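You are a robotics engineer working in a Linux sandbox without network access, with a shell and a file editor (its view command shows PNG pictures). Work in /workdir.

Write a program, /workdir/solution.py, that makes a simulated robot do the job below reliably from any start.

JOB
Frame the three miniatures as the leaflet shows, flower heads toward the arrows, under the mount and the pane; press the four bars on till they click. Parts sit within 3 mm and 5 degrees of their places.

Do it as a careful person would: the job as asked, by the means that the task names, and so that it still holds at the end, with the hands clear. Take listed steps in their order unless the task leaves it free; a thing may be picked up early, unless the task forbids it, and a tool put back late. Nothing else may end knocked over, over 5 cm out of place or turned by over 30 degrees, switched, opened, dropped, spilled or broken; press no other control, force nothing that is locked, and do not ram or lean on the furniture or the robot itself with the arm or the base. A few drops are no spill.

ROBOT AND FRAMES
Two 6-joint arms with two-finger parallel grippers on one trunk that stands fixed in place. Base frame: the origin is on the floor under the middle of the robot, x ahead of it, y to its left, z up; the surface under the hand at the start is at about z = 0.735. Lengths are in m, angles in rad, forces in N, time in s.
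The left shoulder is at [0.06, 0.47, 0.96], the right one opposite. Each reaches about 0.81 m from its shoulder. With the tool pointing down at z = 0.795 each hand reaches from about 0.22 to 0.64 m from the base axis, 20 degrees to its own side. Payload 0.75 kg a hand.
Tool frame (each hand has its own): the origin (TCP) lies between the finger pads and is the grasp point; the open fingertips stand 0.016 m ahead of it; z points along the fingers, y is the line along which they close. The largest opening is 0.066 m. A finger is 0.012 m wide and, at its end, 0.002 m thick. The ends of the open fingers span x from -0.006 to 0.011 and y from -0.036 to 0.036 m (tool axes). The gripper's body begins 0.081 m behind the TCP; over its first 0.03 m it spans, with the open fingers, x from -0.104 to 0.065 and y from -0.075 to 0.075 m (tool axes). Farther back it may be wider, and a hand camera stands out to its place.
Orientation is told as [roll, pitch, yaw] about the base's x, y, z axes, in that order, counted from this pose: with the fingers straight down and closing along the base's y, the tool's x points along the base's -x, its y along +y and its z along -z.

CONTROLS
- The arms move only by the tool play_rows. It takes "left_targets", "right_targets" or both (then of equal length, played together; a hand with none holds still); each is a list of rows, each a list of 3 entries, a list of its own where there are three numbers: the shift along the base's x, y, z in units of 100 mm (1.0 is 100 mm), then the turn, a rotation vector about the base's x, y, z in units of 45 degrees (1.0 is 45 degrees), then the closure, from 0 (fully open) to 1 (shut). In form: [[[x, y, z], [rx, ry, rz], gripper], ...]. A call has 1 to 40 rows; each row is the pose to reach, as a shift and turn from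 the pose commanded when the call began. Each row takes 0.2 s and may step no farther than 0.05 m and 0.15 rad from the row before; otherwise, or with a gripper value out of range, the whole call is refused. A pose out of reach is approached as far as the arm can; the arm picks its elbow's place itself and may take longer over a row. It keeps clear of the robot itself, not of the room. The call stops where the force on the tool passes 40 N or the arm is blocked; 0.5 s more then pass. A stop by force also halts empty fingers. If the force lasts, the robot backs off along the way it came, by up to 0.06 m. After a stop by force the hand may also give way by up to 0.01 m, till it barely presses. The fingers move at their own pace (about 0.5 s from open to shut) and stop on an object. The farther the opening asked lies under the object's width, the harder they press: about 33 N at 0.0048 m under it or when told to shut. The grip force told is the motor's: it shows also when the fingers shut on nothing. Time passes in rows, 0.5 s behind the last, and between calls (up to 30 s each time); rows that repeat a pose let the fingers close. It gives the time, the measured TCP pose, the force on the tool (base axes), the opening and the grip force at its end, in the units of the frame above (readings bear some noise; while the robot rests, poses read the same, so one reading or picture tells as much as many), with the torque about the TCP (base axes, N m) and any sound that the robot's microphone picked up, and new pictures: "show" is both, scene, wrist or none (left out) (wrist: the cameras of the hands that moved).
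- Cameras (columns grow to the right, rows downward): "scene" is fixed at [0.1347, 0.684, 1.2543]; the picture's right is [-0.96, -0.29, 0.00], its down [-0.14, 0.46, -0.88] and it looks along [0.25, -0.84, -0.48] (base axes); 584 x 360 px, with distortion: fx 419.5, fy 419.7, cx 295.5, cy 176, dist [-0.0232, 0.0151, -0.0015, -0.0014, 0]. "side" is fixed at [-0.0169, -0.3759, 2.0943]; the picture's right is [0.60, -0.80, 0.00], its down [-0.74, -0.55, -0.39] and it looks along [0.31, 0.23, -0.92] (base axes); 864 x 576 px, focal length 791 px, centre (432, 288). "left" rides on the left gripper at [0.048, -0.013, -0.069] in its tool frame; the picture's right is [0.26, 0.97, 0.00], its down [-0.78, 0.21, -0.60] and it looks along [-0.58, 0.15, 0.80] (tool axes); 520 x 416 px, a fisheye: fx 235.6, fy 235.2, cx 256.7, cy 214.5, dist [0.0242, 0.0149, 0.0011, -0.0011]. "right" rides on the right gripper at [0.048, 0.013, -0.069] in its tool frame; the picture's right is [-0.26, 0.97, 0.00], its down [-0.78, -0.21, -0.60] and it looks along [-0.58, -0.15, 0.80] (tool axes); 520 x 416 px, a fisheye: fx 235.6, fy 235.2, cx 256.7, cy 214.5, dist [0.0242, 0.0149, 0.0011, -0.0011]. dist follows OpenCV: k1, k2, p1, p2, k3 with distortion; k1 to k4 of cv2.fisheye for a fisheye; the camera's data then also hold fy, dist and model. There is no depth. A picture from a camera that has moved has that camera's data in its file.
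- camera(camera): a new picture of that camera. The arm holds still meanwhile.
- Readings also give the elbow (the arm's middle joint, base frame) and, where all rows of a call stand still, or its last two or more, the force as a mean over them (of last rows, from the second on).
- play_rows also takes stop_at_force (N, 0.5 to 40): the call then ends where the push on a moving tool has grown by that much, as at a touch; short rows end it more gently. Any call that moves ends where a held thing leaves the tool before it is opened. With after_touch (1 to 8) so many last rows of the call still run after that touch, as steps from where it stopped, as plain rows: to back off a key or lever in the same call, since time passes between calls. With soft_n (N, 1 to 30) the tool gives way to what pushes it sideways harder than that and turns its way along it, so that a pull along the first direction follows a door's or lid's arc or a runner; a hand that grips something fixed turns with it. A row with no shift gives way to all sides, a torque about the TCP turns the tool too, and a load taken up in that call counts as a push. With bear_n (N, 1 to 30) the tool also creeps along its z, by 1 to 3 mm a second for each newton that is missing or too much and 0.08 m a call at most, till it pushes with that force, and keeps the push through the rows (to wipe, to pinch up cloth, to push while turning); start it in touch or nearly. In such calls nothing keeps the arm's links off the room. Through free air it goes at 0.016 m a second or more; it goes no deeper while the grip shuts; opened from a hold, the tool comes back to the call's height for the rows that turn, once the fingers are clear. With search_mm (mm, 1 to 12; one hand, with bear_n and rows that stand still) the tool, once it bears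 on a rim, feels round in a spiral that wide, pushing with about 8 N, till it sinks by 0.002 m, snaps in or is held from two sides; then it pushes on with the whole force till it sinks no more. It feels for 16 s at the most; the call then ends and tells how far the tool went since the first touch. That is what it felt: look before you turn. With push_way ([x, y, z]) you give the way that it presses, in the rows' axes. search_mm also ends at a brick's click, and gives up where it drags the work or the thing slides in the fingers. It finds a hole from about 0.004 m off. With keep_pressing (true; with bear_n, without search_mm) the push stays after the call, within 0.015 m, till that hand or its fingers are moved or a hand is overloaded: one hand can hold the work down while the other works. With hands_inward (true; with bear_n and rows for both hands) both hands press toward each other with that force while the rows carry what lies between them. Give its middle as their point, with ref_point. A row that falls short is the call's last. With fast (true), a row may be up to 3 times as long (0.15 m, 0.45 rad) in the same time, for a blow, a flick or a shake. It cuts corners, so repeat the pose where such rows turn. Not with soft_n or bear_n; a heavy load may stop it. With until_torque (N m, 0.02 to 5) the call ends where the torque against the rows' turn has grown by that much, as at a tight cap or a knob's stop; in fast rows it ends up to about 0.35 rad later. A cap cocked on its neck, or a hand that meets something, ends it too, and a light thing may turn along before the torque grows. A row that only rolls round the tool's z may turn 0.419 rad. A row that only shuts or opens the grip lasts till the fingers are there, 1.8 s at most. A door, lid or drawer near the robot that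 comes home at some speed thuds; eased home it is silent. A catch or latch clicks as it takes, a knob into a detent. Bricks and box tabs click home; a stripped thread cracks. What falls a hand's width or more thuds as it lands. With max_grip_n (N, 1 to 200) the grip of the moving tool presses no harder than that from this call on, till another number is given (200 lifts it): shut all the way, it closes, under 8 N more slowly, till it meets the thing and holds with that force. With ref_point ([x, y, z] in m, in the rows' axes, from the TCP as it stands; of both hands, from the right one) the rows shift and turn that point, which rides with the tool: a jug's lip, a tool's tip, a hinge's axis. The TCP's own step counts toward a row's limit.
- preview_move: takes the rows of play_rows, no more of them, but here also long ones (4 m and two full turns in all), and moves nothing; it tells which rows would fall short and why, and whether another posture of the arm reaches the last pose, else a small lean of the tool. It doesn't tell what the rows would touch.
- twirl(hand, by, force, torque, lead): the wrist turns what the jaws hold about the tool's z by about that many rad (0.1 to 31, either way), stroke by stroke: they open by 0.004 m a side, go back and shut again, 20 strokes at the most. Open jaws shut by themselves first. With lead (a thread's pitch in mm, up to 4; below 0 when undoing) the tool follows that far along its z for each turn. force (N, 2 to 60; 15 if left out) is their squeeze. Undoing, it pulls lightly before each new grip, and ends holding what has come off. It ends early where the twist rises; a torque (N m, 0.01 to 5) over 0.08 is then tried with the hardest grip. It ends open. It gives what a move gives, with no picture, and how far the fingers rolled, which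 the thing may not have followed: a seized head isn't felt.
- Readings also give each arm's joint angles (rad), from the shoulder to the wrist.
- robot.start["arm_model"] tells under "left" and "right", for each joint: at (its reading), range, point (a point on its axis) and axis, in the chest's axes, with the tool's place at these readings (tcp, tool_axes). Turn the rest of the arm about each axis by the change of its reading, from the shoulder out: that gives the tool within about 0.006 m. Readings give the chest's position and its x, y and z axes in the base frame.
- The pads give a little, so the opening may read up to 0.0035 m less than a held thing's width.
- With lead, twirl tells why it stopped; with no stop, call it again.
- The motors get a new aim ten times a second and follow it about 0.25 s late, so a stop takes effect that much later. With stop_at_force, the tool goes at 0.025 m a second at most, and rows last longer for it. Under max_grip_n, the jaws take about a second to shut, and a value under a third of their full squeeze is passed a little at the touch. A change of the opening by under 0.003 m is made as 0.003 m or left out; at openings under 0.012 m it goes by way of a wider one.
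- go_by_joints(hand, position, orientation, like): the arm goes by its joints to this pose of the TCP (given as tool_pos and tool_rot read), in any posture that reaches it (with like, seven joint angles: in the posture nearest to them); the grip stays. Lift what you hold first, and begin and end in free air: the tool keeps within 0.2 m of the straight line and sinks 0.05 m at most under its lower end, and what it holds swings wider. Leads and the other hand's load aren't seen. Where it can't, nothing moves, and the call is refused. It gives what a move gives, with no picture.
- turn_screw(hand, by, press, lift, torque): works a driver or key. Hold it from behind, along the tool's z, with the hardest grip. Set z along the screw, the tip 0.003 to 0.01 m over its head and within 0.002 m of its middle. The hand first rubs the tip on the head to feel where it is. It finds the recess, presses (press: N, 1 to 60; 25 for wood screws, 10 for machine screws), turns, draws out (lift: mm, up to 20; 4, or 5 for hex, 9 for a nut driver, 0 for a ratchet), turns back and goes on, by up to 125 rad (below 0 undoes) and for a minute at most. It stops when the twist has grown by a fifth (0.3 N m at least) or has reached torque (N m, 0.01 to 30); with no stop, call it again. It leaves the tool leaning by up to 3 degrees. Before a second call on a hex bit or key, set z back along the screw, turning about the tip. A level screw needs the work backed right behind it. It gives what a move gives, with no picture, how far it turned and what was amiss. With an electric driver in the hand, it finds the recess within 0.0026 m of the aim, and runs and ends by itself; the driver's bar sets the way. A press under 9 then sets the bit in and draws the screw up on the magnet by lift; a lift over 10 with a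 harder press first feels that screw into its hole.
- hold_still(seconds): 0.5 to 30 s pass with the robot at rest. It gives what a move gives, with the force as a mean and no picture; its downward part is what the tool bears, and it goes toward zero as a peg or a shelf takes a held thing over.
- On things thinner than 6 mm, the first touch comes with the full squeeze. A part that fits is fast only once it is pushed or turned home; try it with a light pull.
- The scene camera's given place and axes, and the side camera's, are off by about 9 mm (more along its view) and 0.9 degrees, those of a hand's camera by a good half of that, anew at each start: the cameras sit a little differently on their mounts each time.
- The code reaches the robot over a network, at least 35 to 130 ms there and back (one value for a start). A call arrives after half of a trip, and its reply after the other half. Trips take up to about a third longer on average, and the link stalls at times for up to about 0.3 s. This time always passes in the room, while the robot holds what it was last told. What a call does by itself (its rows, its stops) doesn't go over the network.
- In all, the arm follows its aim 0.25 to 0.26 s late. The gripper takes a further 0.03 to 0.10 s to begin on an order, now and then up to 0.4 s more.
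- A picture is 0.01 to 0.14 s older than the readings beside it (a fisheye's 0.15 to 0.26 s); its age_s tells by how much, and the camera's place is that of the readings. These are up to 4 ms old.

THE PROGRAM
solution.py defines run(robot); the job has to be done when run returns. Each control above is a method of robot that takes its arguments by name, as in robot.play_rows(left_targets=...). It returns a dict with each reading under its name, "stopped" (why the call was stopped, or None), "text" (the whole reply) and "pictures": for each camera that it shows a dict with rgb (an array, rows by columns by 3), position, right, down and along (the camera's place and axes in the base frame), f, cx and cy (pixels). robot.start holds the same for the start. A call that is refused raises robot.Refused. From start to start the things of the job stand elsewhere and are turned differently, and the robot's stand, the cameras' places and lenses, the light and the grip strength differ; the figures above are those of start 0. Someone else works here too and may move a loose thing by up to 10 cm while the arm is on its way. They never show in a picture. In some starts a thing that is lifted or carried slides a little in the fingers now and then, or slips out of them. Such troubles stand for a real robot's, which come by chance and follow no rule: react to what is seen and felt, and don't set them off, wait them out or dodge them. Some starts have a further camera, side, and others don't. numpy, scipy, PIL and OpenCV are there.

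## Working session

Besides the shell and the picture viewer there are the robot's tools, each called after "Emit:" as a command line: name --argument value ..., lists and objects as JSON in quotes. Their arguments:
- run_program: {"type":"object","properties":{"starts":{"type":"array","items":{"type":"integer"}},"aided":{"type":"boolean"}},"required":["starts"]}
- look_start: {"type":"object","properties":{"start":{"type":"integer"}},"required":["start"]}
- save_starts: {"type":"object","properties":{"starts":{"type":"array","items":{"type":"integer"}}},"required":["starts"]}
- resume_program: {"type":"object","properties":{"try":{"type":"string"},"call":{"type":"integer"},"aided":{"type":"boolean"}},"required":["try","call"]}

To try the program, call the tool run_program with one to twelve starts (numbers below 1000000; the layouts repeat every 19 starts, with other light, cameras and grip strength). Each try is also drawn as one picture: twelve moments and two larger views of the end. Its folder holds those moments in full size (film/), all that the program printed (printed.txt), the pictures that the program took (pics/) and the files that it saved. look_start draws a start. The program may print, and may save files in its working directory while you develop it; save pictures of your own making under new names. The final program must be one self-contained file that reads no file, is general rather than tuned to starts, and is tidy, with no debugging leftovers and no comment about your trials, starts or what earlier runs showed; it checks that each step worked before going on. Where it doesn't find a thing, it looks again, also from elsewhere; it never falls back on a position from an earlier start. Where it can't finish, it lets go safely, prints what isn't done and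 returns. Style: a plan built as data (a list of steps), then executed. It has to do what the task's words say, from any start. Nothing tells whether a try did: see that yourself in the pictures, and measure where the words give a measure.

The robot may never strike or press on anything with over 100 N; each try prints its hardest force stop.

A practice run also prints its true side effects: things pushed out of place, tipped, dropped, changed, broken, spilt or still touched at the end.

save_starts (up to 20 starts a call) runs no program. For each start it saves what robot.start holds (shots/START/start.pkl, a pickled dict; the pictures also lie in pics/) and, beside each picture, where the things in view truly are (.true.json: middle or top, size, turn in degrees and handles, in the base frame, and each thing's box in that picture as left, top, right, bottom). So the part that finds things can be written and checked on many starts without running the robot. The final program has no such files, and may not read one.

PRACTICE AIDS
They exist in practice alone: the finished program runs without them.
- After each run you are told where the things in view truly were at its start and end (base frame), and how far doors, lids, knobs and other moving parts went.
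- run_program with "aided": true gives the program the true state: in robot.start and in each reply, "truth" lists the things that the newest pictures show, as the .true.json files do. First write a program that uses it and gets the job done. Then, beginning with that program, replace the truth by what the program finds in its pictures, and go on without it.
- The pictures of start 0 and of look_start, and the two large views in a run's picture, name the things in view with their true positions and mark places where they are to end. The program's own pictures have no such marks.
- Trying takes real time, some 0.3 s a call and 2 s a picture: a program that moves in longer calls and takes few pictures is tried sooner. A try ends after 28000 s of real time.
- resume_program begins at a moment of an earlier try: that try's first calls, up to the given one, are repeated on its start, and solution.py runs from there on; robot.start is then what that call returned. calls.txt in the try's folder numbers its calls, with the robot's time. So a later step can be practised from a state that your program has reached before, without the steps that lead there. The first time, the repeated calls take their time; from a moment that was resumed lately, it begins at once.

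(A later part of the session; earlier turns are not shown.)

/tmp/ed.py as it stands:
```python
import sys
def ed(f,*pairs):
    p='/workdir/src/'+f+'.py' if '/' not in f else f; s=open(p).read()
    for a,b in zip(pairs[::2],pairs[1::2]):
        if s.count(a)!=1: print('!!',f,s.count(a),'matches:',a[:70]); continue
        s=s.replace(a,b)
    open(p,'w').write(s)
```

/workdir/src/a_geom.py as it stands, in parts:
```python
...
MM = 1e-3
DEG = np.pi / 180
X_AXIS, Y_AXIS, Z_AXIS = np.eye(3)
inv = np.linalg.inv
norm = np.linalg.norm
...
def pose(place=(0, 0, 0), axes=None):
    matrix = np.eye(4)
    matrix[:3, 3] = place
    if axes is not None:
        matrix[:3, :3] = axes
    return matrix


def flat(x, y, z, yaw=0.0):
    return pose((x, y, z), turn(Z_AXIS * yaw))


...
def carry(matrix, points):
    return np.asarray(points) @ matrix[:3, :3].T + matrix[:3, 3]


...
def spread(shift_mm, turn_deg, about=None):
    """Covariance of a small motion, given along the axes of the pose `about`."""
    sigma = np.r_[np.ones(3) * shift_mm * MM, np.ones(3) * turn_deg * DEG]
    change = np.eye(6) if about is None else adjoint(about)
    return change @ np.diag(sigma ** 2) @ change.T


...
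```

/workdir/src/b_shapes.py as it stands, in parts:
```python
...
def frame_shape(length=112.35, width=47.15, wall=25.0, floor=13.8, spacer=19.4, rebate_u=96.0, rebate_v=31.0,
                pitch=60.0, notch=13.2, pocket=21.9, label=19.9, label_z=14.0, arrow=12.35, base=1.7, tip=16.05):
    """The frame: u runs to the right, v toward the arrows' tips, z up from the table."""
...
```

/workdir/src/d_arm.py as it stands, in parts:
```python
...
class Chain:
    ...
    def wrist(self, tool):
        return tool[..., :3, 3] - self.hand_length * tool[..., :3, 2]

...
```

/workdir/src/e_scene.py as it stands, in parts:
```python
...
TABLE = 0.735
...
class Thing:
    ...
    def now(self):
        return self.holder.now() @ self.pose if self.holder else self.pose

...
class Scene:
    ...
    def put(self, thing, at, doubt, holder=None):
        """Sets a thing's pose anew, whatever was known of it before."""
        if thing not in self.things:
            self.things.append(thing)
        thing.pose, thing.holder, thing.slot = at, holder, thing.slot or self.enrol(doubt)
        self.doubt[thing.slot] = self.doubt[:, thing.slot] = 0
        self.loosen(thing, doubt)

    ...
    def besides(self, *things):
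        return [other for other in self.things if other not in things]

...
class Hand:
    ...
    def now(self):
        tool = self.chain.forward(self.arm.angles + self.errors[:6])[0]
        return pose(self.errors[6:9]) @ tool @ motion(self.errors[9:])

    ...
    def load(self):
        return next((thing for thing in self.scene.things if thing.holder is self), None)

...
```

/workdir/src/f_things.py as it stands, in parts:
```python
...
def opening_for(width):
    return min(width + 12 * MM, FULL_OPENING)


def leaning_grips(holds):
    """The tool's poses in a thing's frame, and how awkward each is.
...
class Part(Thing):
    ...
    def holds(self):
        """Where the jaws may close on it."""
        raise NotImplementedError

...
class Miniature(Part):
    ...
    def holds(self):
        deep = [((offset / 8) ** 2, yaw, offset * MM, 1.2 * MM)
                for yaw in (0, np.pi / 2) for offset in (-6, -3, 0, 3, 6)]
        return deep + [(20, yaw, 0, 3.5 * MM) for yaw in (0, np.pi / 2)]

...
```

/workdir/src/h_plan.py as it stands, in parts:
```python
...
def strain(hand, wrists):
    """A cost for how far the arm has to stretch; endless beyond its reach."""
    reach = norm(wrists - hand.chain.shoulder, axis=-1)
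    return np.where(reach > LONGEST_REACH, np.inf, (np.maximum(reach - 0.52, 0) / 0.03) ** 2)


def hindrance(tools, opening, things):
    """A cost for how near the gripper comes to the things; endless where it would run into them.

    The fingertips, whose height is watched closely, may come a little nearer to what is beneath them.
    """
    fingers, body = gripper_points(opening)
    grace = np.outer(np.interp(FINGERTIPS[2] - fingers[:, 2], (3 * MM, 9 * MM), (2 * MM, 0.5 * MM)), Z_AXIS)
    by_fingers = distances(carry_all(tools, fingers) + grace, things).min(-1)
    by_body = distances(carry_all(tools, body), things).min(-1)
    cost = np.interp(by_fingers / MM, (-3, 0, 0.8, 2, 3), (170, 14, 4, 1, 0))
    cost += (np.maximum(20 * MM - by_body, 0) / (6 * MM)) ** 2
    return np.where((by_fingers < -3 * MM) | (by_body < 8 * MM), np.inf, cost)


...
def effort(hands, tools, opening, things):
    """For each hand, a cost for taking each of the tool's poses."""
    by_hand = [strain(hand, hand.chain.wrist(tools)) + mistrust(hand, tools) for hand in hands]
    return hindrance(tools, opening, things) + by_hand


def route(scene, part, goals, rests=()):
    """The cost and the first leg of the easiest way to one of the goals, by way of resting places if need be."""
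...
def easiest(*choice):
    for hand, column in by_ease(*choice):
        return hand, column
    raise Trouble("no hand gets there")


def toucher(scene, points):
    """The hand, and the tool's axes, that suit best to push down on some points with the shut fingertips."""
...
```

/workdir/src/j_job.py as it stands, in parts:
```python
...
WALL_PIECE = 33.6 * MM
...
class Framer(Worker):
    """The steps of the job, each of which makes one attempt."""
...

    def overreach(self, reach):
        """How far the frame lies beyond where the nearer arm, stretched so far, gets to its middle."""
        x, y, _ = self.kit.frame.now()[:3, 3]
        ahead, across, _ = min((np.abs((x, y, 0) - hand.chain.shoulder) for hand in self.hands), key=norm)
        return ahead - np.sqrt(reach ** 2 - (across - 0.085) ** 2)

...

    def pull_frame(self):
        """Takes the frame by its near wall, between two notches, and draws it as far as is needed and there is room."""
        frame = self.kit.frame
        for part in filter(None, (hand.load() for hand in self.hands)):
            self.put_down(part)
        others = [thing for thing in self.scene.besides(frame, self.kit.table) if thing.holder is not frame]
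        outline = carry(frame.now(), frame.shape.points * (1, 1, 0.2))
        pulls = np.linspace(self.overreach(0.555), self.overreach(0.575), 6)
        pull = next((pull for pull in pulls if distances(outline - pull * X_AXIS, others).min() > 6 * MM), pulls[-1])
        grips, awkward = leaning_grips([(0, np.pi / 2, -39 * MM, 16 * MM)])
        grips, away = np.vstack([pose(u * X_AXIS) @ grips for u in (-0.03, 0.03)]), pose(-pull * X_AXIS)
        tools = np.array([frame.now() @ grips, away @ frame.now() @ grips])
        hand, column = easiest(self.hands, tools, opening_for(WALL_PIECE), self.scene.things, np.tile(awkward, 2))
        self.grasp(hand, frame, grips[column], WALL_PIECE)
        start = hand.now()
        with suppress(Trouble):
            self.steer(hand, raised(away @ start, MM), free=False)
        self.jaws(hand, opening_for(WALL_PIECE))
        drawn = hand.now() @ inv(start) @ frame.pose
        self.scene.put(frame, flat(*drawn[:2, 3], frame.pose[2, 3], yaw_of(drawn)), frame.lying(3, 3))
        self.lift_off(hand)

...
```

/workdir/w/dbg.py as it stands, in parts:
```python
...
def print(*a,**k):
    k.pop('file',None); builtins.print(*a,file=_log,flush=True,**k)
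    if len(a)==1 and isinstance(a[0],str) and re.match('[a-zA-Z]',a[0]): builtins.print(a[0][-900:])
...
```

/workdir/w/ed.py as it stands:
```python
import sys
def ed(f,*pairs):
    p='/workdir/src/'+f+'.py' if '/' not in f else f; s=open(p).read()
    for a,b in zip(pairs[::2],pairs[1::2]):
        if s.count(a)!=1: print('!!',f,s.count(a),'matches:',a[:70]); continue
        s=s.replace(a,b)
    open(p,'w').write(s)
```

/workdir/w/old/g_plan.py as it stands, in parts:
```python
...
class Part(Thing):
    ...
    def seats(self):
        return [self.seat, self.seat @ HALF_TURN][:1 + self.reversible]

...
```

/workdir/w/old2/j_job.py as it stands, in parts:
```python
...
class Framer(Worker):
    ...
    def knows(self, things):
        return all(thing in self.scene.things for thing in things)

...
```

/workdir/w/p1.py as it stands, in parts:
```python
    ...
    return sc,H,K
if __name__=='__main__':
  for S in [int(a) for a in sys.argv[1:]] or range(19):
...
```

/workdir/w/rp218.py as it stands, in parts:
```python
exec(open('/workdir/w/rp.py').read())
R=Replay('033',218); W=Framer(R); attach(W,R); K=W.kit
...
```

```bash
cd /workdir; cat src/i_skills.py; sed -n 117,198p src/f_things.py
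```

```text
# ---------------------------------------------------------------- skills

TIP_POINTS = FINGERTIPS + np.array([(20, 0, 0), (-10, 17, 0), (-10, -17, 0)]) * MM


class Worker:
    """Looks, moves, picks, lays and presses."""

    def __init__(self, robot):
        self.scene, self.kit = Scene(), Kit()
        self.hands = [Hand(robot, self.scene, side) for side in ("left", "right")]
        self.clicks_counted = 0
        for fixed in (self.kit.table, self.kit.trunk):
            self.scene.put(fixed, fixed.rest, spread(0.01, 0.01))

    def clicks(self):
        return sum(hand.arm.snaps for hand in self.hands)

    def look(self, hand, *loose):
        """Takes a picture and follows the things in it, of which some may have moved. Gives it and their fits."""
        view, fits, load = hand.picture(), {}, hand.load()
        for thing in sorted(self.scene.things, key=lambda thing: (thing is not load, -len(thing.shape.boxes))):
            if len(thing.shape.points) and self.scene.knows(thing) and norm(gap(thing.now(), hand.now())[:3]) < 0.4:
                leeway = thing.lying(5, 3) if thing in loose else None
                if thing is load:
                    leeway = spread([4, 0.2, 4], [1, 8, 1], inv(load.pose) @ pose(FINGERTIPS))
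                fits[thing] = self.scene.track(hand, view, thing, leeway)
        return view, {thing: fit for thing, fit in fits.items() if fit}

    def lose(self, thing, reason):
        thing.lost_at, thing.seated = thing.now(), False
        (thing.original if isinstance(thing, Upset) else thing).losses += 1
        self.scene.forget(thing)
        raise Trouble(f"the {thing.name} {reason}")

    def confirm(self, hand, thing):
        """Looks whether a thing is still in its place.

        One that was missed and then found there again is believed, and so is a board, which a held sheet can hide.
        """
        view, fits = self.look(hand, thing)
        believed = thing.back_in_place() or thing.invisible or thing in self.kit.boards
        if not (believed or (thing in fits and thing.confirmed(view, fits[thing]))):
            self.lose(thing, "is not where it was")

    def go(self, hand, path, free=True):
        arrived, part = hand.arm.follow(path, free), hand.load()
        reason = hand.arm.reply["stopped"] or "it could not reach its goal"
        if part and not arrived:
            self.jaws(hand, 0)
        if part and hand.arm.opening < part.width - 6 * MM:
            part.patience, part.astray = PATIENCE_AFTER_FALL, True
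            self.lose(part, f"slipped out of the {hand.side} hand")
        if not arrived:
            hand.shunned.append(hand.chain.forward(path[-1] + hand.errors[:6])[0])
            raise Trouble(f"the {hand.side} hand stopped: {reason}")

    def steer(self, hand, goal, free=True):
        self.go(hand, joint_path(hand, line(hand.now(), goal), hand.arm.angles), free)

    def fly(self, hand, goal):
        path = flight(hand, goal)
        if path is None:
            hand.shunned.append(goal)
            raise Trouble(f"the {hand.side} hand has no clear way to its goal")
        self.go(hand, path)

    def park(self, hand):
        goal = pose((0.3, np.copysign(0.52, hand.chain.shoulder[1]), 0.92), leaning_down(0))
        if norm(gap(hand.now(), goal)[:3]) > 0.05:
            self.fly(hand, goal)

    def travel(self, hand, goal, opening=None):
        """Takes the other hand out of the way and this one to a pose, setting empty jaws on the way."""
        self.park(next(other for other in self.hands if other is not hand))
        if opening is not None and not hand.load():
            hand.arm.closure = 1 - opening / FULL_OPENING
        self.fly(hand, goal)

    def jaws(self, hand, opening):
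        hand.arm.closure = 1 - opening / FULL_OPENING
        hand.arm.play([hand.arm.aim])

    def nudge(self, hand, goal, points, free=True):
        """A small move by the joints that promise the least error at some points that ride with the tool.

        A joint that slides comes to rest a little off, the more so after a very short slide.
        """
        tool, rates = hand.now(), hand.error_rates()[:, :6]
        weights = np.array([1, 1, 0.5])
        rows = np.vstack([weights[:, None] * (tool[:3, :3] @ (rates[:3] + np.cross(rates[3:].T, point).T))
                          for point in points] + [0.08 * tool[:3, :3] @ rates[3:]])
        wanted = np.r_[((carry(goal, points) - carry(tool, points)) * weights).ravel(), 0.08 * gap(tool, goal)[3:]]
        options = []
        for chosen in itertools.product((0, 1), repeat=6):
            if any(chosen):
                step = np.linalg.lstsq(rows * chosen, wanted, rcond=1e-6)[0] * chosen
                slip = np.interp(np.abs(step), [0.001, 0.005], [0.0025, 0.0012]) * chosen
                options.append((norm(wanted - rows @ step) ** 2 + norm(rows * slip) ** 2, step))
        self.go(hand, [hand.arm.angles + min(options, key=lambda option: option[0])[1]], free)

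    def settle(self, hand, goal, points, sideways, upward, free=True):
        """Nudges the tool until some points that ride with it are near their goal. Tells whether they were at once."""
        for count in range(8):
            off = np.abs(carry(goal, points) - carry(hand.now(), points))
            if off[:, :2].max() < sideways and off[:, 2].max() < upward:
                break
            self.nudge(hand, goal, points, free)
        return count == 0

    def grasp(self, hand, thing, grip, width):
        """Comes down round a thing, looking on the way, and shuts the jaws where it has this width."""
        planned, opening = thing.now(), opening_for(width)
        top = thing.shape.size[2] - carry(grip, FINGERTIPS)[2] + 5 * MM * abs(grip[2, 0])
        points = carry(inv(grip), thing.shape.corners.clip(-0.05, 0.05))

        def over(height):
            return raised(thing.now() @ grip, height)

        self.travel(hand, over(0.075), opening)
        for height in (top + 0.02, top + 0.005):
            self.confirm(hand, thing)
            change = gap(planned, thing.now())
            if norm(change[:3]) > 0.015 or norm(change[3:]) > 8 * DEG:
                if isinstance(thing, BlankMiniature):
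                    self.lose(thing, "may have been a glint")
                raise Trouble(f"the {thing.name} lies otherwise than it seemed from afar")
            self.steer(hand, over(height))
        for height, sideways, upward in np.array([(top / MM + 3.5, 1.1, 1.5), (0, 2, 0.7), (0, 2, 1)]) * MM:
            self.settle(hand, over(height), points, sideways, upward, free=height > 0)
            if thing not in self.look(hand)[1] and not thing.invisible:
                self.steer(hand, raised(hand.now(), 0.03))
                self.lose(thing, "moved as the fingers came down")
        self.jaws(hand, 0)
        if abs(hand.arm.opening - width + 1.5 * MM) > 3.5 * MM + 10 * MM * abs(grip[2, 1]):
            self.jaws(hand, opening)
            hand.shunned.append(hand.now())
            self.lose(thing, "was not caught by the jaws")

    def pick(self, hand, part, grip):
        """Grasps a part and lifts it. One that swings down in the jaws, and would drag, is set down again."""
        roll = abs(grip[2, 1]) / DEG
        self.grasp(hand, part, grip, part.width)
        held = inv(hand.now()) @ part.now()
        held[1, 3] -= carry(held, part.shape.size * Z_AXIS / 2)[1]
        doubt = spread([0.8, 0.3, 0.8 + roll / 10], [0.8 + roll / 2, 1, 1], inv(held) @ pose(FINGERTIPS))
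        self.scene.put(part, held, doubt, hand)
        self.look(hand)
        start, corners = hand.now(), carry(part.now(), part.shape.corners)
        self.steer(hand, raised(start, 0.03))
        self.look(hand)
        if (carry(part.now(), part.shape.corners) - corners)[:, 2].min() < 0.015:
            self.steer(hand, start, free=False)
            self.jaws(hand, part.opening)
            self.scene.put(part, start @ held, part.lying(3, 2))
            self.steer(hand, raised(start, 0.035))
            part.astray = True
            raise Trouble(f"the {part.name} swung down in the jaws")
        part.patience = type(part).patience

    def lay(self, part, leg):
        """Carries a held part over its place and lowers it, anew if it lands on a rim. Tells whether it got down.

        A sinking hand tends to stray away from its shoulder, so it aims a little short.
        """
        hand, framed = leg.hand, leg.support is self.kit.frame
        rims, proud, play = (part.rims, part.proud, 0.5 * MM) if framed else ((0,), MM, 2.5 * MM)
        self.travel(hand, leg.over(part, rims[0] + 0.04))
        self.confirm(hand, leg.support)
        short = 0.4 * MM * unit(carry(inv(leg.target()), hand.chain.shoulder) * (1, 1, 0))
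        for along in np.array([0, 0, 0, 0.6, -0.6, 0, 1, -1, 0]) * MM:
            aim, rim = replace(leg, place=leg.place @ pose(short + along * X_AXIS)), rims[-1]
            if part.misfit(aim.target())[2] > rim + 1.5 * MM:
                rim = rims[0]
                leg.check_grip(part)
                self.steer(hand, aim.over(part, rim + 0.014))
                self.confirm(hand, leg.support)
            for _ in range(3):
                leg.check_grip(part)
                self.settle(hand, aim.over(part, rim + 0.0025), part.corners_held(), play, 1.3 * MM)
                self.look(hand)
                if part.misfit(aim.target())[0] < 1.4 * play:
                    break
            if self.lower(part, aim, rims[-1], proud, play):
                return True
        return False

    def lower(self, part, leg, rim, proud, play):
        """Lowers a part in short steps. Tells whether it is down, or at least too deep inside the rim to be lifted.

        Where it lands on something that stands above the rim, it is shoved to and fro along its length to drop in.
        """
        stalls = shove = 0
        for _ in range(15):
            before, aim = part.misfit(leg.target())[1], replace(leg, place=leg.place @ pose(shove * X_AXIS))
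            self.nudge(leg.hand, aim.over(part, max(before - 3 * MM, proud - MM)), part.corners_held(), free=False)
            self.scene.loosen(self.kit.frame, spread([0.2, 0.2, 0], [0, 0, 0.1]))
            self.look(leg.hand, leg.support)
            aside, lowest, highest = part.misfit(leg.target())
            inside = (lowest + highest) / 2 < rim - 1.8 * MM and rim > proud + 2 * MM
            if highest < proud + 1.3 * MM if inside else (highest < proud + 2.5 * MM and aside < 1.5 * play):
                return True
            stalled = lowest > before - 0.7 * MM
            stalls = stalls + stalled if stalled or not shove else 0
            shove = -1.4 * MM * np.sign((inv(leg.target()) @ part.now())[0, 3]) * (stalled and lowest > rim + 3 * MM)
            if leg.slid(part) or stalls >= (6 if inside else 4 if shove else 2):
                break
        return inside

    def release(self, part, leg):
        """Opens the jaws, but not so far that they wedge, rises and looks how the part lies."""
        hand, opening = leg.hand, min(part.opening, part.width + 8 * MM)
        self.jaws(hand, opening)
        if hand.arm.opening < opening - 2 * MM:
            self.jaws(hand, max(hand.arm.opening - MM, part.width + 2 * MM))
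        at = inv(leg.target()) @ part.now()
        laid = leg.place @ flat(*at[:2, 3], 0, yaw_of(at))
        self.scene.put(part, laid, spread([0.7, 0.7, 1.5], [1.5, 1, 1]), leg.support)
        part.seated, part.astray, part.lost_at = part.framed, False, None
        self.steer(hand, raised(hand.now(), 0.035))
        self.confirm(hand, part)
        aside, _, highest = part.misfit(leg.target())
        part.seated = part.framed and (part.shape.glassy or (aside < 2.2 * MM and highest < part.proud + part.vague))

    def put_down(self, part):
        for places in (resting_places, free_places):
            leg = route(self.scene, part, places(self.scene, self.kit, part))[1]
            if leg:
                self.lay(part, leg)
                return self.release(part, leg)
        raise Trouble(f"there is no place to put the {part.name} down")

    def turn_over(self, upset):
        """Takes up a part that has fallen over, tips it past its balance on a free place and lets it down there."""
        others = self.scene.besides(upset)
        if upset.holder not in self.hands:
            upset.patience -= 1
            grips, awkward = leaning_grips(upset.holds())
            awkward += [(tipped(upset, grip)[1] / (6 * MM)) ** 2 for grip in grips]
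            grips = np.vstack([upset.rolled(grips, roll) for roll in upset.rolls])
            awkward = np.concatenate([awkward + (roll / (4 * DEG)) ** 2 for roll in upset.rolls])
            hand, column = easiest(self.hands, [upset.now() @ grips], upset.opening, others, awkward)
            self.pick(hand, upset, grips[column])
        hand = upset.holder
        goal = tipping_pose(self.scene, self.kit, upset)
        self.travel(hand, raised(goal, 0.01))
        self.settle(hand, goal, TIP_POINTS, 4 * MM, 1.2 * MM, free=False)
        self.jaws(hand, upset.opening)
        self.scene.forget(upset)
        upset.original.lost_at = upset.now()
        self.steer(hand, raised(pose(-0.03 * goal[:3, 2] * (1, 1, 0)) @ goal, 5 * MM))

    def rake(self, part):
        """Sets the shut fingertips on a part and draws it into the open, off what it leans on or lies against."""
        part.patience, top = PATIENCE_AFTER_FALL, carry(part.now(), part.shape.size * Z_AXIS)
        way, hand, axes = raker(self.scene, part, top)
        self.travel(hand, raised(touching(top, axes), 0.06), TOUCH_OPENING)
        self.look(hand)
        for height in (0.045, 0.035, 0.025):
            self.settle(hand, raised(touching(top, axes), height), TIP_POINTS, 2 * MM, 1.5 * MM)
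        for shift in np.arange(-40, 41, 5).clip(0) * MM:
            lowest = touching((*(top + shift * way)[:2], TABLE), axes)
            self.steer(hand, raised(lowest, max(gap(lowest, hand.now())[2] - 6.5 * MM, 0)), free=False)
        self.steer(hand, raised(hand.now(), 0.04))
        self.lose(part, "was drawn aside")

    def let_go(self, hand):
        """Lowers what the hand holds onto whatever is beneath it, and opens the jaws."""
        part, drops = hand.load(), np.arange(0, 0.4, 2 * MM)
        points = carry_all(np.array([raised(hand.now(), -drop) for drop in drops]),
                           np.vstack([hand.bulk(), carry(part.pose, part.shape.points)]))
        drop = drops[(distances(points, self.scene.besides(part)).min(1) < 2 * MM).argmax()]
        hand.arm.follow(joint_path(hand, line(hand.now(), raised(hand.now(), -drop)), hand.arm.angles), free=False)
        self.jaws(hand, part.opening)
        self.scene.put(part, part.now(), part.lying(5, 3))

    def touch(self, hand, axes, thing, point):
        """Sets the shut fingertips down lightly on a point of the frame or of a thing in it. Gives their height."""
        def over(height):
            return raised(touching(carry(thing.now(), point), axes), height)

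        self.travel(hand, over(0.04), TOUCH_OPENING)
        self.confirm(hand, self.kit.frame)
        self.steer(hand, over(0.014))
        self.look(hand)
        self.settle(hand, over(0.006), TIP_POINTS, 1.2 * MM, 1.5 * MM)
        for height in (0.002, -0.002, -0.004):
            self.nudge(hand, over(height), TIP_POINTS, free=False)
        return carry(hand.now(), FINGERTIPS)[2] - self.kit.frame.now()[2, 3]

    def rub(self, hand, shifts):
        """Moves the fingertips along a level track while they bear on what they touch, leading them where they lag."""
        start = hand.now()
        for shift in shifts:
            goal, lead = pose(shift) @ start, -3 * MM * Z_AXIS
            for _ in range(3):
                self.steer(hand, pose(lead) @ goal, free=False)
                lag = gap(hand.now(), goal)[:3] * (1, 1, 0)
                if norm(lag) < MM:
                    break
                lead = lead + lag.clip(-3 * MM, 3 * MM)

    def rub_about(self, hand, size):
        """Rubs to and fro across and along the frame, so that a part that lies on a rim drops in."""
        track = np.array([(0, 1, 0), (0, -1, 0), (0, 0, 0), (1, 0, 0), (-1, 0, 0), (0, 0, 0)])
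        self.rub(hand, size * track @ self.kit.frame.now()[:3, :3].T)

    def bear_down(self, hand):
        """Pushes straight down, harder and harder, until there is a click. Tells whether there was one."""
        arm, snaps, start, aim = hand.arm, hand.arm.snaps, hand.now(), hand.arm.aim
        for _ in range(13):
            drift = carry(hand.now(), FINGERTIPS) - carry(start, FINGERTIPS)
            aim = pose((-0.7 * drift[0], -0.7 * drift[1], -3 * MM)) @ aim
            if arm.snaps > snaps or norm(drift) > 6 * MM or not arm.play([aim]):
                break
        return arm.snaps > snaps

    def lift_off(self, hand):
        self.steer(hand, raised(hand.now(), 0.035))
        self.scene.loosen(self.kit.frame, spread([1.5, 1.5, 0], [0, 0, 0.8]))
        self.confirm(hand, self.kit.frame)
        outlined = (sides > 0.6).sum() >= (4 if self.lost_at is None else 2)
        if not outlined or not self.name.startswith(colour) or heads[colour].mean() < 0.006:
            return None
        middle = np.average(points, 0, heads[colour])
        radius = np.sqrt(np.average(norm(points - middle, axis=1) ** 2, 0, heads[colour]))
        upright = flat(0, 0, 0, np.round(np.arctan2(-middle[0], middle[1]) / (90 * DEG)) * 90 * DEG)
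        flowered = norm(middle - carry(upright, FLOWER_HEAD)) < 3 * MM and abs(radius - FLOWER_RADII[colour]) < 2 * MM
        return fit.pose @ upright if flowered else None

    def confirmed(self, view, fit):
        if not view.shows(view.project(carry(fit.pose, 0.8 * self.shape.hull))).all():
            return True
        at = self.recognised(view, fit, np.ones(5))
        return at is not None and np.allclose(at, fit.pose)


class Sheet(Part):
    stands = SHEET_STANDS

    @property
    def sought(self):
        return self.inlaid if self.inlaid and self.seated else self.shape

    def holds(self):
        """The fingertips reach below it, but so little that the pane is inside the rim when they meet the mount."""
        deep = [(abs(notch) / 40 + (offset / 8) ** 2, 0, (notch + offset) * MM, -(self.proud or 3 * MM))
                for notch in (-60, 0, 60) for offset in (-6, -3, 0, 3, 6)]
        return deep + [(12 + abs(notch) / 3, 0, notch * MM, 0) for notch in (-60, 0, 60)]


class Bar(Part):
    rolls = np.arange(-15, 16, 5) * DEG

    @property
    def sought(self):
        return self.inlaid if self.framed or isinstance(self.holder, Hand) else self.shape

    def holds(self):
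        farthest = 0.7 * self.shape.size[0] - 12 * MM
        return [((offset / (0.6 * self.shape.size[0])) ** 2, 0, offset, 3 * MM)
                for offset in np.linspace(-farthest, farthest, 7)]

    def recognised(self, view, fit, sides):
        flanked = sides[2:4].min() > 0.25 and sides[2:4].max() > 0.85 and sides[4] > 0.78
        return fit.pose if flanked and view.ends(self.sought, fit.pose, X_AXIS) == ([1, 1], [-1, -1]) else None

    def confirmed(self, view, fit):
        short_of, past = view.ends(self.shape, fit.pose, X_AXIS)
        return self.framed or min(short_of) >= 0 >= max(past)


@dataclass(eq=False)
class Upset(Part):
    """A part as it lies when it has fallen over.

    `tips` are the turns that take it past its balance, and `grasps` the holds from which they can be made.
    """
    patience: int = PATIENCE_AFTER_FALL
    original: Part = None
    tips: tuple = ()
    grasps: tuple = ()

    def holds(self):
        return self.grasps


class BlankMiniature(Upset):
    def recognised(self, view, fit, sides):
        side = np.linspace(-17 * MM, 17 * MM, 21)
        logs = view.surface(fit.pose, side, side, self.shape.size[2:])[1]
        blank = logs.std(0).max() < 0.04 and np.ptp(logs.mean(0)) < 0.3
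        return fit.pose if blank and (sides > 0.6).sum() >= 4 else None

    def confirmed(self, view, fit):
        in_sight = view.shows(view.project(carry(fit.pose, self.shape.hull))).all()
        return not in_sight or self.recognised(view, fit, np.ones(5)) is not None


class FallenBar(Upset):
    """A bar on its back, with the sockets up, or on its side, with the gilt strip toward +v."""
    rolls = Bar.rolls
```

```bash
cd /workdir; cat w/p1.py; cat src/g_move.py; cat > w/q1.py <<'EOF'
exec(open('/workdir/w/rp.py').read())
class R0:
    class Refused(Exception): pass
    start=pickle.load(open('/workdir/shots/11/start.pkl','rb'))
def world(fx,fy,yaw,lx=0.656,ly=-0.11,bar=(0.442,-0.491,-137),W=None):
    W=W or Framer(R0); K=W.kit; S=W.scene; K.frame.shape=frame_shape(); S.things=[K.table,K.trunk]
    S.put(K.frame,flat(fx,fy,TABLE,yaw*DEG),spread(.3,.2))
    S.put(K.leaflet,flat(lx,ly,0,-90*DEG)@K.leaflet.rest,spread(.3,.2))
    S.put(K.room_wall,K.leaflet.now()@inv(K.leaflet.rest)@K.room_wall.rest,spread(.01,.01))
    b=K.short_bars[1]; S.put(b,flat(bar[0],bar[1],TABLE+6*MM,bar[2]*DEG),spread(.3,.2))
    S.spanned=np.array([(0.3,-0.6,TABLE),(0.68,0.3,TABLE)])
    return W
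if __name__=='__main__' and len(sys.argv)==1:
    W=world(.555,-.146,-109); K=W.kit; b=K.short_bars[1]
    print('shoulders',[h.chain.shoulder for h in W.hands],'overreach',W.overreach(.58))
    for seat in b.seats:
        at=K.frame.now()@seat; grips,aw=leaning_grips(b.holds())
        print(at[:3,3],'route',route(W.scene,b,[(K.frame,seat)])[0],'least reach',[norm(h.chain.wrist(at@grips)-h.chain.shoulder,axis=-1).min().round(3) for h in W.hands],'hindrance',hindrance(at@grips,b.opening,W.scene.besides(b)).min())
EOF
export OMP_NUM_THREADS=1 OPENBLAS_NUM_THREADS=1; python w/q1.py
```

```text
exec(open('/workdir/w/d0.py').read())
def build(S):
    st=pickle.load(open(f'/workdir/shots/{S}/start.pkl','rb')); sc=Scene(); H=[Hand(Fake(st),sc,s) for s in('left','right')]; K=Kit(); tiny=spread(.01,.01)
    for t in(K.table,K.trunk): sc.put(t,t.rest,tiny)
    L,Sh=list(K.long_bars),list(K.short_bars)
    for t in truth_of(S):
        n=t['name']; c=np.array(t['centre']); y=t['yaw']*DEG; z=t['foot_top_z'][0]; at=flat(c[0],c[1],z,y)
        if 'triple' in n: th=K.frame
        elif 'for pictures' in n: th=K.boards[0]; th.shape=board_shape(stands=True)
        elif 'board' in n: th=K.boards[1]
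        elif 'leaflet' in n:
            if K.leaflet in sc.things: continue
            th=K.leaflet; at=flat(c[0]-.06,c[1],0,y)@th.rest
        elif 'miniature' in n: k=['pink','purple','yellow'].index(n.split()[0]); th=K.miniatures[k]; th.seats=(flat(.06*(k-1),0,.0138),)
        elif 'mount' in n: th=K.mount
        elif 'pane' in n: th=K.pane
        elif 'long' in n: th=L.pop(0); at=flat(c[0],c[1],max(c[2]-.0063,TABLE+.006*(t['tilt']>0)),y)
        elif 'short' in n: th=Sh.pop(0); at=flat(c[0],c[1],max(c[2]-.0063,TABLE+.006*(t['tilt']>0)),y+np.pi/2)
        else: continue
        sc.put(th,at,tiny)
    sc.spanned=np.vstack([carry(t.now(),t.shape.hull) for t in sc.besides(K.table,K.trunk)])
    sc.put(K.room_wall,K.leaflet.now()@inv(K.leaflet.rest)@K.room_wall.rest,tiny)
    return sc,H,K
if __name__=='__main__':
  for S in [int(a) for a in sys.argv[1:]] or range(19):
    sc,H,K=build(S); t0=time.time(); s='%d:'%S; tiny=spread(.01,.01)
    if S==16: K.frame.pose=pose((-.08,0,0))@K.frame.pose
    for p in K.miniatures+[K.mount,K.pane]+K.bars:
        s+=' '+''.join(w[:2] for w in p.name.split()[:2])+'['
        for k in range(4):
            taken=[q.pose[:3,3] for q in K.bars if q.seated]
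            goals=[(K.frame,x) for x in p.seats if all(norm(x[:3,3]-t)>.01 for t in taken)]
            c,leg=route(sc,p,goals)
            if c>2*LEG_COST: c,leg=route(sc,p,goals,resting_places(sc,K,p))
            if leg is None: s+='NONE'; break
            s+='%s%.0f/%.0f'%(leg.hand.side[0],c-10,np.arcsin(leg.grip[2,0])/DEG)+('' if abs(leg.grip[2,1])<.01 else 'roll%.0f'%(np.arcsin(leg.grip[2,1])/DEG))
            sc.put(p,leg.place,tiny,leg.support)
            if leg.support is K.frame: p.seated=True; break
            s+='(%d,%d,%d) '%(*(p.now()[:2,3]*1e3),yaw_of(p.now())/DEG)
        if p in K.bars or p is K.pane:
            pts=carry(K.frame.now(),np.array([(30,-40,25),(-30,40,25),(0,0,24)])*MM) if p is K.pane else [carry(p.now(),p.shape.size*Z_AXIS)]
            try: h,ax=toucher(sc,pts); s+=' '+h.side[0].upper()+'%.0f'%(np.arccos(-ax[2,2])/DEG)
            except Trouble: s+=' NOTOUCH'
        s+=']'
    print(s,'%.0fs'%(time.time()-t0),flush=True)
# ---------------------------------------------------------------- paths

CRUISE = TABLE + 0.07
LONGEST_REACH = 0.587
BULGES = (0, -0.04, 0.04, -0.09, 0.09, -0.15)


def distances(points, things, farthest=0.03):
    """How far each point lies from the nearest of the things, up to a limit."""
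    least = np.full(points.shape[:-1], farthest)
    for thing in things:
        local = carry(inv(thing.now()), points)
        near = ((local > thing.shape.hull[0] - farthest) & (local < thing.shape.hull[-1] + farthest)).all(-1)
        least[near] = np.minimum(least[near], thing.shape.distance(local[near]))
    return least


def joint_path(hand, tools, angles):
    path = [angles]
    for tool in tools:
        path.append(hand.angles_for(tool, path[-1]))
    return path[1:]


def line(start, goal, step=0.02):
    way = gap(start, goal)
    count = max(2, int(max(norm(way[:3]) / step, norm(way[3:]) / 0.12)) + 1)
    return [moved(start, way * k / count) for k in range(1, count + 1)]


def arc(chain, start, goal, bulge, long_way):
    """Poses along an arc round the shoulder that bulges along x, with the hand spinning the short or the long way."""
    ends = []
    for tool in (start, goal):
        wrist = chain.wrist(tool) - chain.shoulder
        ends.append(np.array([np.hypot(*wrist[:2]), np.arctan2(wrist[1], wrist[0]), wrist[2], heading(tool)]))
    leans = [turn(-Z_AXIS * heading(tool)) @ tool[:3, :3] for tool in (start, goal)]
    lean = turn_of(leans[1] @ leans[0].T)
    way = ends[1] - ends[0]
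    way[3] = wrapped(way[3]) - long_way * np.copysign(2 * np.pi, wrapped(way[3]))
    length = norm(way[:3] * [1, 0.6, 1]) + 3 * abs(bulge)
    count = int(max(length / 0.04, np.hypot(way[3], norm(lean)) / 0.13)) + 2
    tools = []
    for share in np.arange(1, count + 1) / count:
        radius, bearing, height, yaw = ends[0] + share * way
        axes = turn(Z_AXIS * yaw) @ turn(lean * share) @ leans[0]
        ahead = radius * np.cos(bearing) + bulge * np.sin(np.pi * share) ** 0.6
        wrist = chain.shoulder + [ahead, radius * np.sin(bearing), height]
        tools.append(pose(wrist + chain.hand_length * axes[:, 2], axes))
    return np.array(tools)


def swing(hand, start, goal):
    """Poses along the way on which all joints turn evenly."""
    chain = hand.chain
    first, last = chain.inverse(start, hand.arm.angles), chain.inverse(goal, chain.posture(goal))
    count = int(norm(last - first) / 0.08) + 3
    return np.array([chain.forward(angles)[0] for angles in np.linspace(first, last, count)[1:]])


def flight(hand, goal):
    """The joint path up, over and down to a pose that keeps clear of the things, and a load over the table.

    None if there is none.
    """
    start, bulk, obstacles = hand.now(), hand.bulk(), hand.scene.besides(hand.load())
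    over = [raised(tool, max(0, CRUISE - carry(tool, bulk)[:, 2].min())) for tool in (start, goal)]
    rise = line(start, over[0]) if over[0][2, 3] > start[2, 3] + 2 * MM else []
    fall = line(over[1], goal) if over[1][2, 3] > goal[2, 3] + 2 * MM else []
    arcs = [(0, arc(hand.chain, *over, *way)) for way in itertools.product(BULGES, (False, True))]
    options = []
    for cost, tools in (*arcs, (100, swing(hand, *over))):
        room = distances(carry_all(tools, bulk), obstacles).min(1)
        if hand.load():
            inside = hand.scene.inside((tools @ hand.load().pose)[:, :3, 3])
            cost += (np.maximum(0.04 - inside, 0) ** 2).sum() / 0.025 ** 2
        reach = norm(hand.chain.wrist(tools) - hand.chain.shoulder, axis=1)
        if room.min() > min(0.004, room[0] - MM, room[-1] - MM) and reach.max() < LONGEST_REACH + 0.012:
            options.append((cost + len(tools) + (np.maximum(0.025 - room, 0) ** 2).sum() / 0.005 ** 2, tools))
    for _, tools in sorted(options, key=lambda option: option[0]):
        path = joint_path(hand, [*rise, *tools, *fall], hand.arm.angles)
        if all(hand.chain.room(angles) > 0 for angles in path[len(rise):]):
            return path
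    return None
shoulders [array([0.06, 0.47, 0.96]), array([ 0.06, -0.47,  0.96])] overreach -0.03346854211012401
[ 0.52 -0.24  0.76] route 10.0 least reach [np.float64(0.749), np.float64(0.432)] hindrance 0.0
[ 0.52 -0.24  0.76] route 10.0 least reach [np.float64(0.749), np.float64(0.432)] hindrance 0.0
[ 0.59 -0.05  0.76] route inf least reach [np.float64(0.624), np.float64(0.614)] hindrance 0.0
[ 0.59 -0.05  0.76] route inf least reach [np.float64(0.624), np.float64(0.614)] hindrance 0.0
```

```bash
cd /workdir; cat > w/q2.py <<'EOF'
import sys; sys.argv=['x','y']
exec(open('/workdir/w/q1.py').read())
W=Framer(R0); K=W.kit
for k,m in enumerate(K.miniatures): m.seats=(flat(.06*(k-1),0,.0138),)
parts=K.miniatures+[K.mount,K.pane,K.long_bars[0],K.short_bars[0]]
G={p:leaning_grips(p.holds()) for p in parts}
def least(F,lim):
    out=[]
    for p in parts:
        g,a=G[p]; g=g[a<lim]
        for seat in p.seats[::2]:
            out.append(min(norm(h.chain.wrist(F@seat@g)-h.chain.shoulder,axis=-1).min() for h in W.hands))
    return np.array(out)
def true_frame(S):
    for f in glob.glob(f'/workdir/shots/{S}/pics/*.true.json'):
        d=json.load(open(f)); d=d['things'] if isinstance(d,dict) and 'things' in d else d
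        for t in d:
            if 'triple' in t['name']: return t['centre'][0],t['centre'][1],t['yaw']
np.set_printoptions(precision=0)
for S in list(range(19))+[(.555,-.146,-109)]:
    x,y,yaw=true_frame(S) if isinstance(S,int) else S
    world(x,y,yaw,lx=x+.15,ly=y,W=W); F=K.frame.now()
    print(S,'%.3f %.3f %.0f'%(x,y,yaw),'old %4.0f'%(W.overreach(.58)*1e3),least(F,99)*1e3,least(F,5)*1e3)
print([ (p.name,G[p][1].min().round(1),G[p][1].max().round(1)) for p in parts], W.hands[0].chain.hand_length)
EOF
export OMP_NUM_THREADS=1 OPENBLAS_NUM_THREADS=1; python w/q2.py
```

```text
0 0.453 -0.128 -82 old -127 [460. 417. 379. 447. 447. 483. 410. 355. 492.] [460. 417. 379. 448. 448. 483. 410. 355. 492.]
1 0.404 -0.030 -85 old -115 [450. 471. 429. 439. 439. 470. 406. 395. 458.] [450. 471. 429. 440. 440. 470. 406. 395. 458.]
2 0.416 -0.122 -86 old -161 [455. 407. 361. 402. 402. 436. 366. 331. 491.] [455. 407. 361. 403. 403. 436. 366. 331. 491.]
3 0.520 -0.135 -90 old  -63 [514. 469. 429. 482. 482. 517. 446. 402. 546.] [514. 469. 429. 483. 483. 517. 446. 402. 546.]
4 0.496 -0.025 -92 old  -19 [529. 533. 494. 499. 499. 530. 467. 459. 495.] [529. 533. 494. 500. 500. 530. 467. 459. 495.]
5 0.412 -0.073 -91 old -137 [479. 439. 405. 405. 405. 436. 373. 369. 491.] [479. 439. 405. 407. 407. 436. 373. 369. 491.]
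6 0.501 -0.076 -96 old  -50 [541. 502. 462. 468. 468. 499. 436. 428. 536.] [541. 502. 462. 469. 469. 499. 436. 428. 536.]
7 0.473 0.077 -95 old  -78 [432. 475. 521. 475. 475. 510. 440. 532. 403.] [432. 475. 521. 476. 476. 510. 440. 532. 403.]
8 0.395 0.066 -88 old -149 [392. 429. 470. 392. 391. 421. 361. 476. 366.] [392. 429. 470. 393. 393. 421. 361. 476. 366.]
9 0.344 0.055 -98 old -193 [375. 416. 423. 384. 384. 416. 351. 464. 340.] [375. 416. 423. 386. 386. 416. 351. 464. 340.]
10 0.361 0.064 -94 old -182 [380. 415. 448. 381. 381. 413. 349. 470. 344.] [380. 415. 448. 383. 383. 413. 349. 470. 344.]
11 0.491 -0.130 -107 old  -90 [492. 447. 407. 407. 407. 435. 378. 393. 571.] [492. 447. 407. 409. 408. 435. 378. 393. 571.]
12 0.445 -0.088 -82 old -113 [490. 444. 403. 455. 455. 490. 419. 375. 523.] [490. 444. 403. 456. 456. 490. 419. 375. 523.]
13 0.464 -0.032 -88 old  -56 [505. 511. 464. 479. 479. 511. 446. 431. 485.] [505. 511. 464. 481. 481. 511. 446. 431. 485.]
14 0.470 0.065 -90 old  -74 [444. 492. 529. 463. 462. 495. 429. 514. 411.] [444. 492. 529. 464. 464. 495. 429. 514. 411.]
15 0.405 0.017 -76 old -103 [401. 452. 460. 401. 401. 421. 380. 430. 431.] [401. 452. 460. 403. 403. 421. 380. 430. 431.]
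16 0.588 -0.030 -89 old   69 [593. 591. 548. 587. 587. 620. 552. 520. 561.] [593. 591. 548. 588. 588. 620. 552. 520. 561.]
17 0.434 -0.127 -98 old -145 [455. 415. 380. 380. 380. 411. 348. 347. 529.] [455. 415. 380. 382. 382. 411. 348. 347. 529.]
18 0.484 0.025 -88 old  -31 [486. 524. 522. 489. 488. 519. 457. 488. 452.] [486. 524. 522. 490. 490. 519. 457. 488. 452.]
(0.555, -0.146, -109) 0.555 -0.146 -109 old  -33 [537. 494. 456. 456. 456. 485. 426. 432. 614.] [537. 494. 456. 458. 457. 485. 426. 432. 614.]
[('pink miniature', np.float64(0.0), np.float64(24.0)), ('purple miniature', np.float64(0.0), np.float64(24.0)), ('yellow miniature', np.float64(0.0), np.float64(24.0)), ('mount', np.float64(0.0), np.float64(36.0)), ('pane', np.float64(0.0), np.float64(36.0)), ('first long bar', np.float64(0.0), np.float64(5.0)), ('first short bar', np.float64(0.0), np.float64(4.2))] 0.19972566184644375
```

```bash
cd /workdir; cat > w/q3.py <<'EOF'
import sys; sys.argv=['x','y']
exec(open('/workdir/w/q2.py').read().split("np.set_printoptions(precision=0)")[0])
np.set_printoptions(precision=1)
def hard(F):
    out=[]
    for p in parts:
        for seat in p.seats[::2]:
            tools=F@seat@G[p][0]
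            out.append((hindrance(tools,p.opening,[K.leaflet])+np.min([strain(h,h.chain.wrist(tools)) for h in W.hands],0)).min())
    return np.array(out)
if True:
  for S in range(19):
    x,y,yaw=true_frame(S); lx=None
    for f in glob.glob(f'/workdir/shots/{S}/pics/*.true.json'):
        d=json.load(open(f)); d=d['things'] if isinstance(d,dict) and 'things' in d else d
        for t in d:
            if t['name']=='leaflet' and t['centre'][2]<1: lx,ly=t['centre'][0]-.06,t['centre'][1]
    world(x,y,yaw,lx=lx,ly=ly,W=W); t=time.time(); h=hard(K.frame.now()); print(S,'gap %.3f'%(lx-x),h,'%.2fs'%(time.time()-t))
  for x,y,yaw in ((.42,-.05,-90),(.45,.06,-100),(.49,-.1,-82)):
    for g in (.06,.07,.08,.09,.1,.11,.12,.14):
        world(x,y,yaw,lx=x+g,ly=y,W=W); print(x,y,yaw,g,hard(K.frame.now()))
EOF
export OMP_NUM_THREADS=1 OPENBLAS_NUM_THREADS=1; python w/q3.py
```

```text
0 gap 0.159 [0. 0. 0. 0. 0. 0. 0. 0. 0.] 0.02s
1 gap 0.158 [0. 0. 0. 0. 0. 0. 0. 0. 0.] 0.02s
2 gap 0.140 [0. 0. 0. 0. 0. 0. 0. 0. 0.] 0.02s
3 gap 0.142 [0.  0.  0.  0.  0.  0.  0.  0.  0.8] 0.02s
4 gap 0.110 [0.1 0.2 0.  0.  0.  0.3 0.  0.  0. ] 0.02s
5 gap 0.143 [0. 0. 0. 0. 0. 0. 0. 0. 0.] 0.02s
6 gap 0.161 [0.5 0.  0.  0.  0.  0.  0.  0.  0.3] 0.02s
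7 gap 0.139 [0.  0.  0.  0.  0.  0.  0.  0.2 0. ] 0.02s
8 gap 0.167 [0. 0. 0. 0. 0. 0. 0. 0. 0.] 0.02s
9 gap 0.166 [0. 0. 0. 0. 0. 0. 0. 0. 0.] 0.02s
10 gap 0.138 [0. 0. 0. 0. 0. 0. 0. 0. 0.] 0.02s
11 gap 0.165 [0.  0.  0.  0.  0.  0.  0.  0.  2.9] 0.02s
12 gap 0.117 [0.  0.  0.  0.  0.  0.3 0.  0.  0. ] 0.02s
13 gap 0.148 [0. 0. 0. 0. 0. 0. 0. 0. 0.] 0.02s
14 gap 0.142 [0.  0.  0.1 0.  0.  0.  0.  0.  0. ] 0.02s
15 gap 0.144 [0. 0. 0. 0. 0. 0. 0. 0. 0.] 0.02s
16 gap 0.118 [inf inf 0.9 5.  4.9 inf 1.2 0.  1.9] 0.02s
17 gap 0.120 [0.  0.  0.  0.  0.  0.  0.  0.  0.1] 0.02s
18 gap 0.118 [0. 0. 0. 0. 0. 0. 0. 0. 0.] 0.02s
0.42 -0.05 -90 0.06 [0.  0.  0.  2.  1.7 inf 0.  0.  0. ]
0.42 -0.05 -90 0.07 [ 0.  0.  0.  0.  0. inf  0.  0.  0.]
0.42 -0.05 -90 0.08 [ 0.  0.  0.  0.  0. inf  0.  0.  0.]
0.42 -0.05 -90 0.09 [ 0.  0.  0.  0.  0. inf  0.  0.  0.]
0.42 -0.05 -90 0.1 [0.  0.  0.  0.  0.  0.3 0.  0.  0. ]
0.42 -0.05 -90 0.11 [0. 0. 0. 0. 0. 0. 0. 0. 0.]
0.42 -0.05 -90 0.12 [0. 0. 0. 0. 0. 0. 0. 0. 0.]
0.42 -0.05 -90 0.14 [0. 0. 0. 0. 0. 0. 0. 0. 0.]
0.45 0.06 -100 0.06 [ 0.  0.  0.  0.  0. inf  0.  0.  0.]
0.45 0.06 -100 0.07 [ 0.  0.  0.  0.  0. inf  0.  0.  0.]
0.45 0.06 -100 0.08 [0.  0.  0.  0.  0.  0.7 0.  0.  0. ]
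0.45 0.06 -100 0.09 [0. 0. 0. 0. 0. 0. 0. 0. 0.]
0.45 0.06 -100 0.1 [0. 0. 0. 0. 0. 0. 0. 0. 0.]
0.45 0.06 -100 0.11 [0. 0. 0. 0. 0. 0. 0. 0. 0.]
0.45 0.06 -100 0.12 [0. 0. 0. 0. 0. 0. 0. 0. 0.]
0.45 0.06 -100 0.14 [0. 0. 0. 0. 0. 0. 0. 0. 0.]
0.49 -0.1 -82 0.06 [0.  0.  0.  1.3 1.3 inf 0.  0.  0.2]
0.49 -0.1 -82 0.07 [0.  0.  0.  1.3 1.3 inf 0.  0.  0.2]
0.49 -0.1 -82 0.08 [0.  0.  0.  0.5 0.5 6.2 0.  0.  0.2]
0.49 -0.1 -82 0.09 [0.  0.  0.  0.  0.  3.6 0.  0.  0.2]
0.49 -0.1 -82 0.1 [0.  0.  0.  0.  0.  3.6 0.  0.  0.2]
0.49 -0.1 -82 0.11 [0.  0.  0.  0.  0.  3.6 0.  0.  0.2]
0.49 -0.1 -82 0.12 [0.  0.  0.  0.  0.  1.5 0.  0.  0.2]
0.49 -0.1 -82 0.14 [0.  0.  0.  0.  0.  0.3 0.  0.  0.2]
```

```bash
cd /workdir/w; cat > e52.py <<'EOF'
from ed import ed
s=open('/workdir/src/j_job.py').read()
old=s[s.index('    def overreach(self, reach):'):s.index('    def pull_frame(self):')]
ed('j_job', old, '''    def within_reach(self, pull):
        """Whether the hands would get to all seats, past the leaflet, if the frame were drawn in so far."""
        frame = pose(-pull * X_AXIS) @ self.kit.frame.now()
        for part in self.kit.parts:
            grips = leaning_grips(part.holds())[0]
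            for seat in part.seats:
                if np.isinf(effort(self.hands, frame @ seat @ grips, part.opening, [self.kit.leaflet]).min()):
                    return False
        return True

    def frame_is_near(self):
        """Whether all seats are within reach with some to spare. A frame with a bar on can no longer be taken."""
        kit = self.kit
        return any(bar.seated for bar in kit.bars) or (self.scene.knows(kit.frame) and self.within_reach(-0.01))

''', '''        pulls = np.linspace(self.overreach(0.555), self.overreach(0.575), 6)
''', '''        needed = next((pull for pull in np.arange(-0.005, 0.15, 0.005) if self.within_reach(pull)), 0)
        pulls = needed + np.linspace(0.05, 0.025, 6)
''')
EOF
python e52.py; cd ..; cat > w/q4.py <<'EOF'
import sys; sys.argv=['x','y']
exec(open('/workdir/w/q2.py').read().split("np.set_printoptions(precision=0)")[0])
for S in list(range(19))+[None]:
    if S is None: x,y,yaw,lx,ly=.555,-.146,-109,.656,-.11
    else:
      x,y,yaw=true_frame(S)
      for f in glob.glob(f'/workdir/shots/{S}/pics/*.true.json'):
        d=json.load(open(f)); d=d['things'] if isinstance(d,dict) and 'things' in d else d
        for t in d:
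            if t['name']=='leaflet' and t['centre'][2]<1: lx,ly=t['centre'][0]-.06,t['centre'][1]
    world(x,y,yaw,lx=lx,ly=ly,W=W); t=time.time(); near=W.frame_is_near(); t=time.time()-t
    print(S,near,'%.2fs'%t,'needed %.0f'%(1e3*next(p for p in np.arange(-.05,.15,.005) if W.within_reach(p))),flush=True)
EOF
export OMP_NUM_THREADS=1 OPENBLAS_NUM_THREADS=1; python w/q4.py
```

```text
0 True 0.10s needed -50
1 True 0.10s needed -50
2 True 0.10s needed -50
3 True 0.10s needed -45
4 True 0.10s needed -20
5 True 0.10s needed -50
6 True 0.10s needed -50
7 True 0.10s needed -35
8 True 0.10s needed -50
9 True 0.10s needed -50
10 True 0.09s needed -50
11 True 0.10s needed -25
12 True 0.10s needed -35
13 True 0.10s needed -50
14 True 0.09s needed -50
15 True 0.09s needed -50
16 False 0.01s needed 40
17 True 0.10s needed -40
18 True 0.10s needed -25
None False 0.07s needed 45
```

```bash
cd /workdir; cat > w/q5.py <<'EOF'
import sys; sys.argv=['x','y']
exec(open('/workdir/w/q2.py').read().split("np.set_printoptions(precision=0)")[0])
def ok(p,seat):
    g,a=G[p]; tools=K.frame.now()@seat@g
    try: easiest(W.hands,[tools],p.opening,W.scene.besides(K.short_bars[1],K.frame),a); return True
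    except Trouble: return False
def touchable(pts):
    try: toucher(W.scene,carry(K.frame.now(),np.array(pts)*MM)); return True
    except Trouble: return False
for x in (.26,.3,.36,.44,.5,.55,.6):
  row=[]
  for y in (-.22,-.12,-.04,.04,.12,.17):
    cell=''
    for yaw in (-112,-90,-70):
        world(x,y,yaw,lx=max(x+.11,.52),ly=y*.6,W=W)
        if not W.frame_is_near():
            need=next((p for p in np.arange(-.005,.15,.005) if W.within_reach(p)),9)
            grips,aw=leaning_grips([(0,np.pi/2,-39*MM,16*MM)]); grips=np.vstack([pose(u*X_AXIS)@grips for u in(-.03,.03)])
            try: easiest(W.hands,np.array([K.frame.now()@grips,pose(-(need+.05)*X_AXIS)@K.frame.now()@grips]),opening_for(WALL_PIECE),W.scene.things,np.tile(aw,2)); cell+=' p%-3.0f'%(need*1e3)
            except Trouble: cell+=' X%-3.0f'%(need*1e3)
            continue
        bad=''.join(p.name.split()[-2:][0][0] for p in parts for seat in p.seats[::2] if not ok(p,seat))
        bad+=''.join('T' for pts in ([(30,-40,25),(-30,40,25),(0,0,24)],[(0,37,38)],[(0,-37,38)],[(102,0,38)],[(-102,0,38)]) if not touchable(pts))
        cell+=' %-4s'%(bad or '.')
    row.append(cell)
  print(x,'|'.join(row),flush=True)
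EOF
export OMP_NUM_THREADS=1 OPENBLAS_NUM_THREADS=1; timeout 550 python w/q5.py
```

```text
0.26  .    l    .   | .    l    .   | .    l    .   | .    l    .   | .    l    .   | .    l    .   
0.3  .    .    .   | .    .    .   | .    .    .   | .    .    .   | .    .    .   | .    .    .   
0.36  .    .    .   | .    .    .   | .    .    .   | .    .    .   | .    .    .   | .    .    .   
0.44  .    .    .   | .    .    .   | .    .    .   | .    .    .   | .    .    .   | .    .    .   
0.5  .    .    .   | .    .    .   | .    .    .   | .    .    .   | .    .    .   | .    .    .   
0.55  .    .    p0  | p25  .    p30 | .    p-5  .   | .    p-5  .   | p20  .    p25 | p20  .    p15 
0.6  p25  p-5  p50 | p75  p35  p80 | p20  p45  p20 | p25  p45  p20 | p70  p35  p75 | p70  p5   p65 
```

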